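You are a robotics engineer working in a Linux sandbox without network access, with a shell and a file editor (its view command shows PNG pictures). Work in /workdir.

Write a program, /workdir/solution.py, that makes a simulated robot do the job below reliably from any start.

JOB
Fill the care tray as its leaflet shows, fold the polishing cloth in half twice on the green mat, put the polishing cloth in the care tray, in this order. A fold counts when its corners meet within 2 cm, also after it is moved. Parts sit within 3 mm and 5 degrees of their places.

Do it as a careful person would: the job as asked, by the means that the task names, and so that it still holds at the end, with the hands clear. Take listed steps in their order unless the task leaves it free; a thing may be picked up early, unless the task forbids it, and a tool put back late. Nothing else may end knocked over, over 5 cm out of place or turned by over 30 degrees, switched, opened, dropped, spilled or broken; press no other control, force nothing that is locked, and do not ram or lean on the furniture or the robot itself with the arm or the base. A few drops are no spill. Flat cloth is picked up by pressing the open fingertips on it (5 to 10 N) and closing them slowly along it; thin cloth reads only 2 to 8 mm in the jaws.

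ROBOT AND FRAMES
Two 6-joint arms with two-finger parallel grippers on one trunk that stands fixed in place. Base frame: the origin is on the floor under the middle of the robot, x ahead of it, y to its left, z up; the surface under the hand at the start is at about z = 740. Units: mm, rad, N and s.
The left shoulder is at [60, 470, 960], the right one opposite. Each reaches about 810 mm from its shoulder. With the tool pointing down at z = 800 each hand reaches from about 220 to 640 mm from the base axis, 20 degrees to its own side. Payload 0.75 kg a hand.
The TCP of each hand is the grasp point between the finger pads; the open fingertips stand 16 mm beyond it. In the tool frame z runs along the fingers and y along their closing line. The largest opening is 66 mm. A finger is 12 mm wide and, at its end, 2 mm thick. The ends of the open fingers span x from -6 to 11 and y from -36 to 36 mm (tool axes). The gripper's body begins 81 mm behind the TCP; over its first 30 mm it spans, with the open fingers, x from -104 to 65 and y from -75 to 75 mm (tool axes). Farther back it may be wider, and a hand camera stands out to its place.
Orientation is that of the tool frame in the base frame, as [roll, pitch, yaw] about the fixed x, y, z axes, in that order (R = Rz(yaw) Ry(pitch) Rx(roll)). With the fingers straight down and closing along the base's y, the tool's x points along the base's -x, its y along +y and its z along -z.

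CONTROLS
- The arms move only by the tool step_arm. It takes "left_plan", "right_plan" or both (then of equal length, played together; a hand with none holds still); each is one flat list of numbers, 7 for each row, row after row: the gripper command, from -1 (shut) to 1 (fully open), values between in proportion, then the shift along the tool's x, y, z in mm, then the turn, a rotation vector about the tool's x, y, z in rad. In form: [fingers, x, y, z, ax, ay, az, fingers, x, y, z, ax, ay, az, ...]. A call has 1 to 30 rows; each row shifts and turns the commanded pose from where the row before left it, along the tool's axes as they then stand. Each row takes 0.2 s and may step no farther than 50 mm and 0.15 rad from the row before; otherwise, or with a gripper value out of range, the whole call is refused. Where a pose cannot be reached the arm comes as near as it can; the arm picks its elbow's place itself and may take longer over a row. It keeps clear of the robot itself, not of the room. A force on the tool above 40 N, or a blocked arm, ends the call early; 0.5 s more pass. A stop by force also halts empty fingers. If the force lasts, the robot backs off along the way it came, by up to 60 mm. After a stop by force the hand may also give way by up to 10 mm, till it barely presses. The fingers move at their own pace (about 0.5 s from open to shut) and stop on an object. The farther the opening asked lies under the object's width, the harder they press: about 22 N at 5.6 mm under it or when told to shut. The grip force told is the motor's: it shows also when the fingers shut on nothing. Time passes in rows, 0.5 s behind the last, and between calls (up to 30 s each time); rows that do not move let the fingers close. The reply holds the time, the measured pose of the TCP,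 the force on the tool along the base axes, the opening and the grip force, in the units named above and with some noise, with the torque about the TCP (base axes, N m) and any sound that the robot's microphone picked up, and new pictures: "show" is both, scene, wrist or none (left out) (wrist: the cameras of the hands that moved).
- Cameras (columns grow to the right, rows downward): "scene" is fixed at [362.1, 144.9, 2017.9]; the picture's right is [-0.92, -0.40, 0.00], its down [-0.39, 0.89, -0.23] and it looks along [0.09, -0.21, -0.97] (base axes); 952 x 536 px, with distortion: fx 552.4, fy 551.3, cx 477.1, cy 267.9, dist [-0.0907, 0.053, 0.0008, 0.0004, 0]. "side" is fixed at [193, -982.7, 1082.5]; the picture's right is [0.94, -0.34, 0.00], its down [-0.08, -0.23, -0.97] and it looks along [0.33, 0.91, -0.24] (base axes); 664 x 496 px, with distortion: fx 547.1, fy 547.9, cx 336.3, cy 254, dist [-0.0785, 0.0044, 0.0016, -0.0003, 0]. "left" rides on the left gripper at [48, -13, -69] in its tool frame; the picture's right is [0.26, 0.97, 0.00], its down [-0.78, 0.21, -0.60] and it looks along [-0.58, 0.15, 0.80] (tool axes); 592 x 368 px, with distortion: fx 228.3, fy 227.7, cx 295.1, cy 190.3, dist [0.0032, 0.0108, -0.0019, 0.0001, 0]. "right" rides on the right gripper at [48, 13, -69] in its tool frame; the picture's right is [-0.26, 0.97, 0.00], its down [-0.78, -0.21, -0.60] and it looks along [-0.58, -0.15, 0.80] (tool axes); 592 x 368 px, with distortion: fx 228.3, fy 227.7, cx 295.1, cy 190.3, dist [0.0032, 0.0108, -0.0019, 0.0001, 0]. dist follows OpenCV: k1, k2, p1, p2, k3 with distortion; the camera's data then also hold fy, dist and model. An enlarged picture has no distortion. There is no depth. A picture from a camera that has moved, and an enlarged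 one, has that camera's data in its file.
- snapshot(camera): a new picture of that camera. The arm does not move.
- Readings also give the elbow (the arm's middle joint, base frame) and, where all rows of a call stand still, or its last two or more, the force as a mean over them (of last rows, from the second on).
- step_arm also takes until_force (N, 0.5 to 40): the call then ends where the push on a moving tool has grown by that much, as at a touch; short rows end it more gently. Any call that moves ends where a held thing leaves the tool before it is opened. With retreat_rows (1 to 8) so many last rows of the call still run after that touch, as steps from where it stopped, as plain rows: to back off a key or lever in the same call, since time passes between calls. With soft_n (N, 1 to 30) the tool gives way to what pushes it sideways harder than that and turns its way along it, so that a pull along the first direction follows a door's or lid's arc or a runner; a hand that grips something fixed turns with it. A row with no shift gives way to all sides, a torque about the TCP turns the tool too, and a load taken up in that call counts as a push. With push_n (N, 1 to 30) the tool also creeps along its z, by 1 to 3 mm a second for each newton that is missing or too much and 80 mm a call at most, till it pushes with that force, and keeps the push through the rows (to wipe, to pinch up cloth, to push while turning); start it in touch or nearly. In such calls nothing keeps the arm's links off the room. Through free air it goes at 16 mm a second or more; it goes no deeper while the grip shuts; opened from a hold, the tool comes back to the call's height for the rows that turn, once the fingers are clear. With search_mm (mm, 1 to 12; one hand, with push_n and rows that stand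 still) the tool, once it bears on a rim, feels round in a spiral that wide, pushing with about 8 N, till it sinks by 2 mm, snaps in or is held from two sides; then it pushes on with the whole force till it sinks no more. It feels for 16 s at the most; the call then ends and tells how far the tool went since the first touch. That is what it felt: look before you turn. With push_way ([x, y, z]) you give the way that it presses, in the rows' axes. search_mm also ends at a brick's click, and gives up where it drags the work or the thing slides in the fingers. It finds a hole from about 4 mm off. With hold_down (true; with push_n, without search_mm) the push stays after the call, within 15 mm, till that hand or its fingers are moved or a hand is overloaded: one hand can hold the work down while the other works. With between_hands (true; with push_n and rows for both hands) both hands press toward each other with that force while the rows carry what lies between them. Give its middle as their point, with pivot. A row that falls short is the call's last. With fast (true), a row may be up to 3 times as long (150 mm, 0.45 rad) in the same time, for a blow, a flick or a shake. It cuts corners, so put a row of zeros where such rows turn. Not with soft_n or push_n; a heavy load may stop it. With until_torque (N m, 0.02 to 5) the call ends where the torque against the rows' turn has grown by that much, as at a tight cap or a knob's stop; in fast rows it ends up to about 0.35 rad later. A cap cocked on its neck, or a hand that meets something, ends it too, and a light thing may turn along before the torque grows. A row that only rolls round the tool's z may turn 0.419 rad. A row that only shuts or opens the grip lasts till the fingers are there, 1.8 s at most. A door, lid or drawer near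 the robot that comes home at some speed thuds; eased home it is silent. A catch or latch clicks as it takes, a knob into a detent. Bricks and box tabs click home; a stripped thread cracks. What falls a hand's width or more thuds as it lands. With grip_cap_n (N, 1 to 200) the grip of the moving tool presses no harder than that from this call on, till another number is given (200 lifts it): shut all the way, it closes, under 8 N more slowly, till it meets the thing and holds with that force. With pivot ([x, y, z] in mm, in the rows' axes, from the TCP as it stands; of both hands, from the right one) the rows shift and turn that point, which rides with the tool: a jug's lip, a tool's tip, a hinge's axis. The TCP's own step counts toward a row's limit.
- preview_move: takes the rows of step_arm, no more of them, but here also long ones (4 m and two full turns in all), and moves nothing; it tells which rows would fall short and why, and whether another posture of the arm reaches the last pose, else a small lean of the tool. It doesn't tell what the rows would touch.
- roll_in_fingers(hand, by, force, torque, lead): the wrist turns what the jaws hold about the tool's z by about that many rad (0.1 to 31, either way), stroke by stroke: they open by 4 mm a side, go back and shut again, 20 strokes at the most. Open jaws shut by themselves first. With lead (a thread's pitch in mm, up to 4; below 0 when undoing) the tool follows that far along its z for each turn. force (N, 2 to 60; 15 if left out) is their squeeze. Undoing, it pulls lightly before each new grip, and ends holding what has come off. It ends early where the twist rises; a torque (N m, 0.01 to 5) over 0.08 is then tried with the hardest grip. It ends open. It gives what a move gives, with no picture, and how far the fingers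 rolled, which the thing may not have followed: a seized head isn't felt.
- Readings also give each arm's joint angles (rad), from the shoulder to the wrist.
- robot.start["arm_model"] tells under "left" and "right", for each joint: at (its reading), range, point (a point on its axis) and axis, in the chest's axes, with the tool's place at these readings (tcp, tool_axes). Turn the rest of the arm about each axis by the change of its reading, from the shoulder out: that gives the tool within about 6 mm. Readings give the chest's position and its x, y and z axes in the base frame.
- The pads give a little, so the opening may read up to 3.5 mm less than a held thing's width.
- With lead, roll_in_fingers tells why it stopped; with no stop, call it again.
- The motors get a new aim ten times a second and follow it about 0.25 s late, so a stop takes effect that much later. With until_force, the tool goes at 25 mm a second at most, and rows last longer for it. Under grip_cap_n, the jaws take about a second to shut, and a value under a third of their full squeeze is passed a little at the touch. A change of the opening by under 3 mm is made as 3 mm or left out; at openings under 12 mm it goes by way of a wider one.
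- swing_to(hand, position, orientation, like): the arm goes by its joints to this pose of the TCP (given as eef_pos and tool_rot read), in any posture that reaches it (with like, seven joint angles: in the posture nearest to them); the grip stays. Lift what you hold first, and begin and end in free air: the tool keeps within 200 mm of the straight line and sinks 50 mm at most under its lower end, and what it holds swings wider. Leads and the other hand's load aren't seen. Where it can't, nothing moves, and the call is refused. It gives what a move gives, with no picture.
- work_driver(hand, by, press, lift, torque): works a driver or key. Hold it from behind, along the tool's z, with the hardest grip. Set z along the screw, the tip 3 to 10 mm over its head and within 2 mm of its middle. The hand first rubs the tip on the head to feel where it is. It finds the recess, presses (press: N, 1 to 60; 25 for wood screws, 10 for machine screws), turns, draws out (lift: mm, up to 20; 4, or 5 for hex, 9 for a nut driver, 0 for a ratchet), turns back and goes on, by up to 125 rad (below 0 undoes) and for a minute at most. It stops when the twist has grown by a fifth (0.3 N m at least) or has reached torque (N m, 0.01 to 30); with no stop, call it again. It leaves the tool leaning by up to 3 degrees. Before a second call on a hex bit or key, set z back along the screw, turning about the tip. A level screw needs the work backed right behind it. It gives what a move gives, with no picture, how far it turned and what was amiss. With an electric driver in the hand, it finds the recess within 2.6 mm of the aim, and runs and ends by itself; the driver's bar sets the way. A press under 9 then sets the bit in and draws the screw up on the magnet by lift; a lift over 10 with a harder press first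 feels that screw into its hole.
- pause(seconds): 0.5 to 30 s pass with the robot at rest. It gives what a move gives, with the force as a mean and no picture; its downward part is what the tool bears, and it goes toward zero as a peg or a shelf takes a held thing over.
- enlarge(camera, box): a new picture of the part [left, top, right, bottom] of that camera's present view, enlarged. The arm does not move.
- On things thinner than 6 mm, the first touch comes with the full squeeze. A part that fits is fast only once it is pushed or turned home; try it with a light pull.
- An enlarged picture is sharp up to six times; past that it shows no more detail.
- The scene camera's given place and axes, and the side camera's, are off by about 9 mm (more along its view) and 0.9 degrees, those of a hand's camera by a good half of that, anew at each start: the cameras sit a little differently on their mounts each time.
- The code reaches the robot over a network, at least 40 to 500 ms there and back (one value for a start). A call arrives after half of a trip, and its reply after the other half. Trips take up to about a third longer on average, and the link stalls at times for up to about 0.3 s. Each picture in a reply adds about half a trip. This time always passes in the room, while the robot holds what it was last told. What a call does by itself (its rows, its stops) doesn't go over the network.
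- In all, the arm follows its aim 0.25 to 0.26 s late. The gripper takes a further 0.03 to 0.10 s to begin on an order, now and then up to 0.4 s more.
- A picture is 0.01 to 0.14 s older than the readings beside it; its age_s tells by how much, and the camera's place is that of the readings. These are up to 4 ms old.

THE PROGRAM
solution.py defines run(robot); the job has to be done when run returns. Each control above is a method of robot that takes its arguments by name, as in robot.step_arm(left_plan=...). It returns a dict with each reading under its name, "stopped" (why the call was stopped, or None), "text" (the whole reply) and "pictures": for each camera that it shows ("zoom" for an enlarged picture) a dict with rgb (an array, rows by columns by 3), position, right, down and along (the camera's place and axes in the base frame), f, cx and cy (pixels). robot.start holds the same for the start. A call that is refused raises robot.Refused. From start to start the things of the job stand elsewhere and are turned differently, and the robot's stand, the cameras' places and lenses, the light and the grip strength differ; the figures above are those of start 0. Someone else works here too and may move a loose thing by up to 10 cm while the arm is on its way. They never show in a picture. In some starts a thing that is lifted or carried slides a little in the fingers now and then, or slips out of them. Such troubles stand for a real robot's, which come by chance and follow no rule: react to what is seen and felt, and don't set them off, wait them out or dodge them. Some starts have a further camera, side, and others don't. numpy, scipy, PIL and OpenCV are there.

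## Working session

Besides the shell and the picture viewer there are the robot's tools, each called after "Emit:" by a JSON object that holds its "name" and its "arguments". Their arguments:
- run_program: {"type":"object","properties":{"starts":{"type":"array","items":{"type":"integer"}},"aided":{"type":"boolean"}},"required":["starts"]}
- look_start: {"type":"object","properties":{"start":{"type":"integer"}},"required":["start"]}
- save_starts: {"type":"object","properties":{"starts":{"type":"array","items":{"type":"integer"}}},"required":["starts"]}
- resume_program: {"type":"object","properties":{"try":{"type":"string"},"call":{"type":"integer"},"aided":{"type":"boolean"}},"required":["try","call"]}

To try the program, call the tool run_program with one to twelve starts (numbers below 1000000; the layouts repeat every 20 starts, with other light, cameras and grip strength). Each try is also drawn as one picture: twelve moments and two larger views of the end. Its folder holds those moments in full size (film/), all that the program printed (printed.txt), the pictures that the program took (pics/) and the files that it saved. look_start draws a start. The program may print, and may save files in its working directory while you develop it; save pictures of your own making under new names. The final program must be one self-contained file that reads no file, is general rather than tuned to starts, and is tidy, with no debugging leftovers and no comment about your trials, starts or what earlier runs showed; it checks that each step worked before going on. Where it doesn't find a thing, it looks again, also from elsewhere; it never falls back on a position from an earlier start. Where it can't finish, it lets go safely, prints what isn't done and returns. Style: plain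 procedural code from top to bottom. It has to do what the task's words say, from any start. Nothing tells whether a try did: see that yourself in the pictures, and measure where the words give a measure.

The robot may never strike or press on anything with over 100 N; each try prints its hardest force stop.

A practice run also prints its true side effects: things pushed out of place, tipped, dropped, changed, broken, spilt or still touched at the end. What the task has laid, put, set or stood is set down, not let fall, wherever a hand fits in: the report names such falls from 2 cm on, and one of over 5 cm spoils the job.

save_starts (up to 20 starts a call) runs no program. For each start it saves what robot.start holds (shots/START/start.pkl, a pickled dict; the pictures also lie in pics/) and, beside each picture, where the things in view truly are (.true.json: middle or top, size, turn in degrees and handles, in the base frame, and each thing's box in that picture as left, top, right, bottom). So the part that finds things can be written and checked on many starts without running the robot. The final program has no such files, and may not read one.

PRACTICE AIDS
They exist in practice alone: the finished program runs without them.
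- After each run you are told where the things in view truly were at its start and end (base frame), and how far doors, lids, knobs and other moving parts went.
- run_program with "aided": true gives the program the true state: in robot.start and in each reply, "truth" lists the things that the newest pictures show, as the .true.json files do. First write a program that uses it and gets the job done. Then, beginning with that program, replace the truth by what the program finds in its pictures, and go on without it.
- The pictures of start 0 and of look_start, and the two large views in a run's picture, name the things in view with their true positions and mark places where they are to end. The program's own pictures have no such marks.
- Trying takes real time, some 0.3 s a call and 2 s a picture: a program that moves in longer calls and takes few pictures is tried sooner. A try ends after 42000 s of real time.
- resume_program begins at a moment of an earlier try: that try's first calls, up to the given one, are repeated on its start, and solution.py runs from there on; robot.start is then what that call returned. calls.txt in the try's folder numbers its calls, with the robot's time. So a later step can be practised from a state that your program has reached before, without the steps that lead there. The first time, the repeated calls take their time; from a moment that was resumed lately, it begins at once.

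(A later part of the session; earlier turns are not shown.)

```bash
cd /workdir; cat s7_run.py; cat s0_head.py
```

```text
# ---------------------------------------------------------------- the job

def persist(w, step, *arguments, tries=8):
    """Repeat a step after each setback, that often at the most."""
    for attempt in range(tries):
        try:
            for hand in HANDS if attempt else ():
                rise(w, hand, 130)
            return step(w, *arguments)
        except Setback as setback:
            print(f"Trying again: {setback}.")
            note('SETBACK', setback, len(w.robot.log))
    raise Stuck(f"a step failed {tries} times")


def clear_hands(w):
    """Set down what a hand still holds, and take both hands away."""
    for hand in HANDS:
        name = w.arms[hand].holds
        if name:
            set_down(w, hand, standing_places(name, relay_spot(w, name)))
        park(w, hand)


def run(robot):
    w = begin(robot)
    steps = [("finding the mat and the tray", survey)]
    steps += [(f"putting the {name} in the tray", bring_to_tray, name) for name in PARTS]
    steps += [("checking the filled tray", check_tray),
              ("folding the cloth once", change_cloth, fold_first, "flat", "folded once"),
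              ("folding it a second time", change_cloth, fold_second, "folded once", "folded twice"),
              ("squaring its corners", square_cloth),
              ("putting it in the tray", change_cloth, stow_cloth, "folded twice", "in the tray")]
    for index, (_, *step) in enumerate(steps):
        try:
            persist(w, *step)
        except (Stuck, robot.Refused) as trouble:
            print(f"Stopped: {trouble}. Not done: {', '.join(step[0] for step in steps[index:])}.")
            try:
                persist(w, clear_hands, tries=3)
            except (Stuck, robot.Refused) as trouble:
                print(f"The hands could not be taken away: {trouble}.")
            return
    print("The parts and the folded cloth are in the tray.")
"""Fill the care tray, fold the polishing cloth twice and lay it in the tray.

Lengths are in mm. A pose is a 4 x 4 matrix in the base frame. A hand's pose is that of its
tip frame: the tool's axes, with the origin midway between the two fingertips.
"""
import re
from types import SimpleNamespace

import cv2
import numpy as np
from scipy import ndimage
from scipy.spatial import cKDTree
from scipy.spatial.transform import Rotation

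HANDS = ("left", "right")
SIDE = {"left": 1, "right": -1}
UP = np.array([0.0, 0.0, 1.0])
ANY_TURN = np.radians(np.arange(0, 360, 15))

# The robot.
TIP = np.array([3.8, 0.0, 16.0])            # the tip frame's origin, from the TCP
OPEN = 66.0
TRUNK_FRONT = 190.0                         # a wrist has to stay ahead of this
HAND_BODY = [((-30, 30), (-75, 75), (-97, -108)),               # x, y and z ranges of the fingers' rail,
             ((38, 66), (-32, 32), (-76, -100)),                # the camera
             ((-110, -30), (-40, 40), (-112, -123))]            # and the motor
FINGER = [(0, -5, 5, 0, 2), (-43, -22, 15, 4.5, 23), (-52, -26, 21, 5, 27),     # sections: z, x range, y range
          (-64, -30, 24, 6, 27), (-97, -25, 15, 8, 27)]
MOVING_JOINTS = [0, 1, 3, 4, 5, 6]
FRICTION = np.radians([0.14, 0.05, 0.42, 0.18, 0.22, 0.18])     # how far a joint trails its aim,
LOAD_FRICTION = np.radians([0.0, 0.48, 0.0, 0.0, 0.0, 0.0])     # how much more for a lever of 300 mm,
DROOP = np.radians([0.0, 0.62, 0.53, 0.4, 0.4, 0.0])            # and its sag for that lever

# The bench. Heights count from the bench top, places in the tray from the tray's middle.
BENCH_Z = 740.0
MAT_HALF, MAT_TOP, CLOTH_TOP = (175.0, 180.0), 2.0, 3.6
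TRAY_HALF, TRAY_TOP, TRAY_FLOOR, TRAY_WALL = (165.0, 106.0), 30.0, 4.0, 6.0
INSERT_TOP, INSERT_END, HOLE_DEPTH = 22.0, -48.0, 16.0
BAY_MIDDLE = 56.0
CLEARANCE = 0.7

# The cloth.
CLOTH_SIZE = 288.0
PINCH_INSET = 22.0                          # how far inside its side edges the flat cloth is pinched
PINCH_OPENINGS = (38.5, 41.0, 46.0)
LAYER = 0.7                                 # the thickness of a layer of cloth under a fingertip
SCOOP_DEPTHS = {2: 35.5, 4: 38.0}           # how far inside their edge so many layers are pinned for a scoop
SCOOP_OPENING = 52.0
TIP_CLEAR = 6.0                             # a fingertip that high over the mat is off the cloth
NEAREST_CREASE = 322.0                      # the first crease lies at least that far ahead of the robot
FIRST_FOLD = [                              # the hands' way over the mat: x, height, tilt in degrees, slack
    (10, 155, 0, 0), (0, 125, 10, 0), (-60, 75, 26, 0), (-110, 30, 32, 0), (-145, 12, 32, 0), (-145, 12, 32, 4),
    (-150, 130, 0, -10)]

# The parts, in the leaflet's order. Round ones are stacks of (colour, from height, to height,
# lower radius, upper radius); the sticks are boxes. "hole" is the place shown on the leaflet,
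# "width" what goes into that hole, and "grips" the heights at which the fingertips may hold.
PARTS = {
    "polish tin": dict(hole=(-121, 66), width=50, height=36, grips=(31,), stack=[
        ("green", 0, 26, 25, 25), ("grey", 26, 35, 25.5, 25.5), ("white", 35, 35.1, 25.5, 25.5)]),
    "wax brush": dict(hole=(-136, 4), width=24, height=82, grips=(34, 50), stack=[
        ("wood", 0, 30, 10.8, 12), ("wood", 30, 44, 12, 11), ("grey", 44, 56, 11, 11),
        ("black", 56, 76, 10, 13.3), ("black", 76, 82, 13.3, 10.5)]),
    "oil bottle": dict(hole=(-73, 20), width=32, height=88.4, grips=(42, 54), stack=[
        ("amber", 0, 3, 14.5, 16), ("amber", 3, 60, 16, 16), ("amber", 60, 72, 16, 9.5),
        ("white", 72, 87.4, 9.7, 9.7), ("white", 87.4, 88.4, 9.7, 8.7)]),
    "beech pen": dict(hole=(-69, -35), width=16, height=96, grips=(48, 74), stack=[
        ("labelled", 0, 62, 8, 8), ("beech", 62, 94.5, 8.5, 8.5), ("beech", 94.5, 96, 8.5, 7.6)]),
    "white pen": dict(hole=(-69, -80), width=16, height=96, grips=(48, 74), stack=[
        ("labelled", 0, 62, 8, 8), ("white", 62, 94.5, 8.5, 8.5), ("white", 94.5, 96, 8.5, 7.6)]),
    "beech stick": dict(hole=(-124, -36), box=(8, 12), width=24, height=60, grips=(40, 51), colour="beech"),
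    "white stick": dict(hole=(-124, -80), box=(8, 12), width=24, height=60, grips=(40, 51), colour="white"),
}
STAND = dict(box=(20, 60), height=22, colour="wood")

# Colours as (brightness, red over green, blue over green) in logs, against the mat, and their spread.
COLOURS = {
    "white": ((0.38, 0.24, 0.07), (0.2, 0.05, 0.06)), "beech": ((0.16, 0.56, -0.19), (0.26, 0.085, 0.08)),
    "amber": ((-0.25, 0.64, -0.25), (0.2, 0.11, 0.18)), "wood": ((0.1, 0.4, -0.17), (0.26, 0.045, 0.06)),
    "black": ((-0.36, 0.32, 0.05), (0.25, 0.05, 0.06)), "green": ((-0.28, -0.11, -0.05), (0.18, 0.1, 0.07)),
}

# Where the unknowns lie in the vector that the pictures refine. The first four are the mat's x, y, z and yaw.
TRAY, SCENE = slice(4, 7), slice(7, 13)
ARM = {"left": slice(13, 37), "right": slice(37, 61)}
UNKNOWNS = 61
SLACK_SPREAD = np.r_[[0.5] * 3, np.radians([0.12] * 3)]


class Stuck(Exception):
    """The job cannot go on."""


class Setback(Exception):
    """A step did not work: lift the hands, look again and repeat it."""


# ---------------------------------------------------------------- geometry

def turn(vector):
    return cv2.Rodrigues(np.asarray(vector, float))[0]


def turn_of(matrix):
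    return Rotation.from_matrix(matrix).as_rotvec()


def frame(place, axes=None):
    pose = np.eye(4)
    pose[:3, 3] = place
    if axes is not None:
        pose[:3, :3] = axes
    return pose


def carry(pose, points):
    return np.asarray(points, float) @ pose[:3, :3].T + pose[:3, 3]


def shifted(pose, shift):
    return frame(pose[:3, 3] + shift, pose[:3, :3])


def nudged(pose, twist):
    return frame(pose[:3, 3] + twist[:3], turn(twist[3:]) @ pose[:3, :3])


def difference(pose, start):
    return np.r_[pose[:3, 3] - start[:3, 3], turn_of(pose[:3, :3] @ start[:3, :3].T)]


def heading(angle):
    return np.array([np.cos(angle), np.sin(angle), 0.0])


def bearing(vector):
    return np.arctan2(vector[1], vector[0])


def wrap(angle, period=2 * np.pi):
    return (angle + period / 2) % period - period / 2


def unit(vectors):
    return vectors / (np.linalg.norm(vectors, axis=-1, keepdims=True) + 1e-12)


def squared_up(matrix):
    u, _, v = np.linalg.svd(matrix)
    return u @ v


def hand_axes(yaw, lean=0.0, side_lean=0.0):
    """Fingers down, the camera looking toward yaw; a lean swings the fingertips that way."""
    return turn(UP * yaw) @ turn([side_lean, 0, 0]) @ turn([0, -lean, 0]) @ np.diag([-1.0, 1.0, -1.0])
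```

```bash
cd /workdir && cat s1_arm.py; cat q29.py; cat build.sh; cat final.py
```

```text
# ---------------------------------------------------------------- the arms

def make_arm(start, hand):
    model = start["arm_model"][hand]
    chest = frame(start["chest position"], squared_up(np.array(start["chest axes"]).T))
    tool = chest @ frame(model["tcp"], squared_up(np.array(model["tool_axes"]).T))
    points = carry(chest, model["point"])[MOVING_JOINTS]
    return SimpleNamespace(
        at=np.array(model["at"])[MOVING_JOINTS], limits=np.array(model["range"])[MOVING_JOINTS],
        points=points, axes=unit(np.array(model["axis"])[MOVING_JOINTS] @ chest[:3, :3].T),
        tip=tool @ frame(TIP), shoulder=points[1], lead=np.zeros(6), gap=OPEN, lens=None, last_look=None,
        holds=None, held=None, load=0.0, trail=[], barred=[])


def chain(arm, joints):
    """The tip's pose at these joint angles, with each joint's point and axis."""
    pose, points, axes = np.eye(4), [], []
    for point, axis, angle in zip(arm.points, arm.axes, joints - arm.at):
        points.append(carry(pose, point))
        axes.append(pose[:3, :3] @ axis)
        rotation = turn(axis * angle)
        pose = pose @ frame(point - rotation @ point, rotation)
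    return pose @ arm.tip, np.array(points), np.array(axes)


def joint_twists(pose, points, axes):
    return np.vstack([np.cross(axes, pose[:3, 3] - points).T, axes.T])


def levers(pose, points, axes):
    """The lever of the weight about each joint, in units of 300 mm."""
    weights = np.array([points[4]] * 3 + [pose[:3, 3]] * 3)
    return (np.cross(weights - points, -UP) * axes).sum(1) / 300


def solve_joints(arm, goal, joints, true_pose=None):
    scale = np.array([1, 1, 1, 200, 200, 200.0])
    for _ in range(25):
        pose, points, axes = chain(arm, joints)
        error = difference(goal, true_pose(joints) if true_pose else pose) * scale
        if np.abs(error).max() < 0.01:
            break
        twists = joint_twists(pose, points, axes) * scale[:, None]
        step = np.linalg.solve(twists.T @ twists + 25 * np.eye(6), twists.T @ error)
        joints = joints + step * min(1, 0.4 / np.abs(step).max())
    return joints


def read_pose(w, hand):
    axes = Rotation.from_euler("xyz", w.reading[hand + "_tool_rot"]).as_matrix()
    return frame(w.reading[hand + "_eef_pos"], axes) @ frame(TIP)


def read_joints(w, hand):
    return solve_joints(w.arms[hand], read_pose(w, hand), np.array(w.reading[hand + "_joint angles"])[MOVING_JOINTS])


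def true_pose(w, hand, joints=None):
    """Where the tip really is at these readings, by the errors that the pictures have shown."""
    arm, errors = w.arms[hand], w.state[ARM[hand]]
    joints = read_joints(w, hand) if joints is None else joints
    bend = np.r_[0, errors[6:8], 0, errors[8], 0] * levers(*chain(arm, joints))
    pose = shifted(chain(arm, joints + errors[:6] + bend)[0], errors[9:12])
    return nudged(pose @ nudged(np.eye(4), errors[12:18]), errors[18:24])


def error_twists(w, hand, joints):
    """How the tip's true pose changes with each of that arm's errors."""
    pose, points, axes = chain(w.arms[hand], joints)
    twists = joint_twists(pose, points, axes)
    bends = (twists * levers(pose, points, axes))[:, [1, 2, 4]]
    return np.hstack([twists, bends, np.eye(6)[:, :3], np.kron(np.eye(2), pose[:3, :3]), np.eye(6)])


def reach_to_spare(w, hand, pose, twisted=False):
    """How far the arm is from being stretched out at this pose; -1 if its wrist could not take it.

    The forearm may roll by more than a right angle only if `twisted` allows it."""
    arm = w.arms[hand]
    if any(np.linalg.norm(difference(pose, barred) * [1, 1, 0, 250, 250, 250]) < 60 for barred in arm.barred):
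        return -1
    upper, fore, tool = np.linalg.norm(np.diff(np.vstack([arm.points[[1, 2, 4]], arm.tip[:3, 3]]), axis=0), axis=1)
    to_wrist = pose[:3, 3] - tool * pose[:3, 2] - arm.shoulder
    span, out = np.linalg.norm(to_wrist), heading(bearing(to_wrist))
    if not 190 < span < upper + fore or to_wrist @ out < 150 or to_wrist[0] + arm.shoulder[0] < TRUNK_FRONT:
        return -1
    slope = np.arcsin(to_wrist[2] / span) - np.arccos((span ** 2 + fore ** 2 - upper ** 2) / (2 * span * fore))
    forearm = out * np.cos(slope) + UP * np.sin(slope)
    hinge, bend = unit(np.cross(forearm, pose[:3, 2])), np.arccos(forearm @ pose[:3, 2])
    least_bend, least_hinge = (0.2, -0.9) if twisted else (0.3, 0)
    fits = least_bend < bend < 1.9 and hinge @ np.cross(UP, out) > least_hinge and hinge @ pose[:3, 1] > -0.88
    return upper + fore - span if fits else -1


def within_reach(w, hand, pose):
    return reach_to_spare(w, hand, pose) > 12


def call(w, control, **arguments):
    reply = getattr(w.robot, control)(**arguments)
    if "left_eef_pos" in reply:
        w.reading = reply
    return reply


def aim_of(arm, joints, lead):
    """The TCP pose to ask for so that the soft joints come to rest at these angles."""
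    return chain(arm, joints + lead - DROOP * levers(*chain(arm, joints)))[0] @ frame(-TIP)


def friction(arm, joints):
    return FRICTION + LOAD_FRICTION * np.abs(levers(*chain(arm, joints)))


def joints_for(w, hand, pose, near):
    return solve_joints(w.arms[hand], pose, near, lambda angles: true_pose(w, hand, angles))


def plan_rows(w, hand, poses, gaps, presses):
    """Rows that lead the tip through these true poses; for each, the joints' aim and their run one way.

    In free air each joint is aimed ahead by its friction. A pressing hand would only skid from that."""
    arm, joints, rows, states = w.arms[hand], read_joints(w, hand), [], []
    lead, run = arm.lead, np.zeros(6)
    aim = aim_of(arm, joints, lead)
    for pose, gap in zip(poses, gaps):
        following = joints_for(w, hand, pose, joints)
        change, band = following - joints, friction(arm, following)
        lead = lead if presses else np.clip(lead + 3 * change, -band, band)
        run = np.where(run * change < 0, change, run + change)
        step = np.linalg.inv(aim) @ aim_of(arm, following, lead)
        shift, rotation = step[:3, 3], turn_of(step[:3, :3])
        share = min(1, 49 / (np.linalg.norm(shift) + 1e-9), 0.148 / (np.linalg.norm(rotation) + 1e-9))
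        rows += [float(value) for value in (2 * gap / OPEN - 1, *(shift * share), *(rotation * share))]
        aim, joints = aim @ frame(shift * share, turn(rotation * share)), following
        states.append((joints + lead, run, float(gap)))
    return rows, states


def note_lead(w, hand, aimed, run):
    """A joint that has been running trails its aim by its friction; one that stuck, by what is read."""
    joints = read_joints(w, hand)
    band = friction(w.arms[hand], joints)
    stuck = np.clip(aimed - joints, -1.5 * band, 1.5 * band)
    w.arms[hand].lead = np.where(np.abs(run) > 0.7 * band + np.radians(0.3), np.sign(run) * band, stuck)


def check_grip(w, hand):
    arm = w.arms[hand]
    if w.reading[hand + "_finger_gap"] < 0.4 * arm.load:
        name, arm.holds, arm.load = arm.holds, None, 0.0
        if name:
            w.parts[name] = frame([*(true_pose(w, hand) @ arm.held)[:2, 3], bench_z(w)])
        raise Setback(f"the {name or 'cloth'} slipped out of the {hand} hand")


def play(w, tracks, gaps=None, **options):
    """Move through the poses of each hand's track, one a row. Returns whether a touch ended the move.

    A call that presses begins with a few still rows, in which the push builds up."""
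    count, done, presses = len(next(iter(tracks.values()))), 0, "push_n" in options
    gaps = {hand: np.broadcast_to((gaps or {}).get(hand, w.arms[hand].gap), count) for hand in tracks}
    while done < count:
        size = count - done if count - done <= 30 else min(30, (count - done + 1) // 2)
        rows = ([done] * 4 * presses + list(range(done, done + size)))[:30]
        plans = {hand: plan_rows(w, hand, [track[k] for k in rows], gaps[hand][rows], presses)
                 for hand, track in tracks.items()}
        reply = call(w, "step_arm", show="none", **{hand + "_plan": plans[hand][0] for hand in plans}, **options)
        stopped, short = reply["stopped"], re.search(r"out of reach.*?row (\d+)", reply["text"])
        row = re.search(r"row (\d+)", stopped or "") or short
        if short: note('   !! short', len(w.robot.log), reply['text'][short.start():][:140])  # DEV
        last = int(np.clip(int(row[1]) if row else len(rows), 1, len(rows))) - 1
        for hand, (_, states) in plans.items():
            aimed, run, w.arms[hand].gap = states[last]
            w.arms[hand].trail += tracks[hand][done:rows[last] + 1]
            note_lead(w, hand, aimed, run)
        for hand in tracks:
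            check_grip(w, hand)
        if stopped and "left the tool" not in stopped and not presses:
            if "until_force" in options:
                return True
            raise Setback(stopped)
        done = rows[last] + 1
        for hand in tracks if short and done == count else ():
            if np.linalg.norm((true_pose(w, hand) - tracks[hand][-1])[:3, 3]) > 15:
                w.arms[hand].barred.append(tracks[hand][-1])
                raise Setback(f"a pose was out of the {hand} hand's reach")
    return False


def glide(w, paths, stride=30.0, gaps=None, **options):
    """Go along straight pieces through each hand's list of poses, easing in and out."""
    paths = {hand: [true_pose(w, hand)] + list(poses) for hand, poses in paths.items()}
    steps = {hand: [difference(b, a) for a, b in zip(poses, poses[1:])] for hand, poses in paths.items()}
    lengths = np.max([[max(np.linalg.norm(step[:3]) / stride, np.linalg.norm(step[3:]) / 0.1, 1e-6) for step in own]
                      for own in steps.values()], axis=0)
    marks = np.r_[0, np.cumsum(lengths)]
    pace = np.ones(int(np.ceil(marks[-1])) + (2 if marks[-1] > 1.5 else 0))
    pace[[0, -1]] = 0.4
    along = np.cumsum(pace) / pace.sum() * marks[-1]
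    pieces = np.clip(np.searchsorted(marks, along) - 1, 0, len(lengths) - 1)
    shares = (along - marks[pieces]) / lengths[pieces]
    tracks = {hand: [nudged(paths[hand][k], steps[hand][k] * share) for k, share in zip(pieces, shares)]
              for hand in paths}
    return play(w, tracks, gaps, **options)


def set_gap(w, gaps, **options):
    """Take each hand's fingers through its list of openings, one a row, while the arms stand still."""
    plans = {hand + "_plan": [float(value) for gap in series for value in (2 * gap / OPEN - 1, 0, 0, 0, 0, 0, 0)]
             for hand, series in gaps.items()}
    if call(w, "step_arm", show="none", **plans, **options)["stopped"]:
        call(w, "step_arm", show="none", **{name: plan[-7:] * 3 for name, plan in plans.items()})
    for hand, series in gaps.items():
        w.arms[hand].gap, w.arms[hand].load = float(series[-1]), 0.0


def park_pose(w, hand):
    return frame(w.arms[hand].shoulder + [200, 110 * SIDE[hand], 30], hand_axes(0.0))



STATES = {503: ('108', 'step10'), 461: ('104', 'step10'), 470: ('104', 'step10'), 463: ('104', 'step10'), 413: ('098', 'step10'), 414: ('098', 'step10'),
          406: ('096', 'step9'), 410: ('096', 'step9'), 507: ('109', 'step9'), 509: ('109', 'step9'), 501: ('108', 'step10'), 505: ('108', 'step10'), 474: ('104', 'step10'), 466: ('104', 'step10')}
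def run(robot):
    n = _start_no(); w = _load(robot, f'{STATES[n][0]}_start{n}', STATES[n][1]); w.robot.start.setdefault('truth', [])
    persist(w, change_cloth, fold_second, "folded once", "folded twice")
    persist(w, square_cloth)
    persist(w, change_cloth, stow_cloth, "folded twice", "in the tray")
#!/bin/bash
cd /workdir; cat s[0-8]_*.py "$@" devhook.py > solution.py; python3 -m py_compile solution.py
# build the clean program
import glob,re,py_compile,sys
src=''.join(open(f).read() for f in sorted(glob.glob('/workdir/s[0-8]_*.py')))
out=[l for l in src.split('\n') if not (re.match(r'\s*(note\(|_[a-z]\w*(\(| = ))',l) or l.endswith('# DEV'))]
src=re.sub(r'\n{4,}','\n\n\n','\n'.join(out)).rstrip()+'\n'
dst=sys.argv[1] if len(sys.argv)>1 else '/workdir/solution.py'
open(dst,'w').write(src); py_compile.compile(dst,doraise=True)
import ast,builtins
tree=ast.parse(src); top={n.name for n in tree.body if isinstance(n,(ast.FunctionDef,ast.ClassDef))}|{x.id for n in tree.body if isinstance(n,ast.Assign) for t in n.targets for x in ast.walk(t) if isinstance(x,ast.Name)}|{(a.asname or a.name) for n in tree.body if isinstance(n,(ast.Import,ast.ImportFrom)) for a in n.names}
used={x.id for x in ast.walk(tree) if isinstance(x,ast.Name) and isinstance(x.ctx,ast.Load)}
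print('unused top:',sorted(top-used-{'run'}))
for f in tree.body:
    if isinstance(f,ast.FunctionDef):
        st={x.id for x in ast.walk(f) if isinstance(x,ast.Name) and isinstance(x.ctx,ast.Store)}|{a.arg for x in ast.walk(f) if isinstance(x,ast.arguments) for a in x.args+x.kwonlyargs+[y for y in (x.vararg,x.kwarg) if y]}|{x.name for x in ast.walk(f) if isinstance(x,(ast.FunctionDef,ast.ExceptHandler)) and x is not f and x.name}
        ld={x.id for x in ast.walk(f) if isinstance(x,ast.Name) and isinstance(x.ctx,ast.Load)}
        if ld-st-top-set(dir(builtins)): print('UNDEFINED',f.name,ld-st-top-set(dir(builtins)))
        if st-ld-{'_'}: print('unused',f.name,st-ld-{'_'})
print(len(src.split('\n')),'lines; longest',max(map(len,src.split('\n'))))
```

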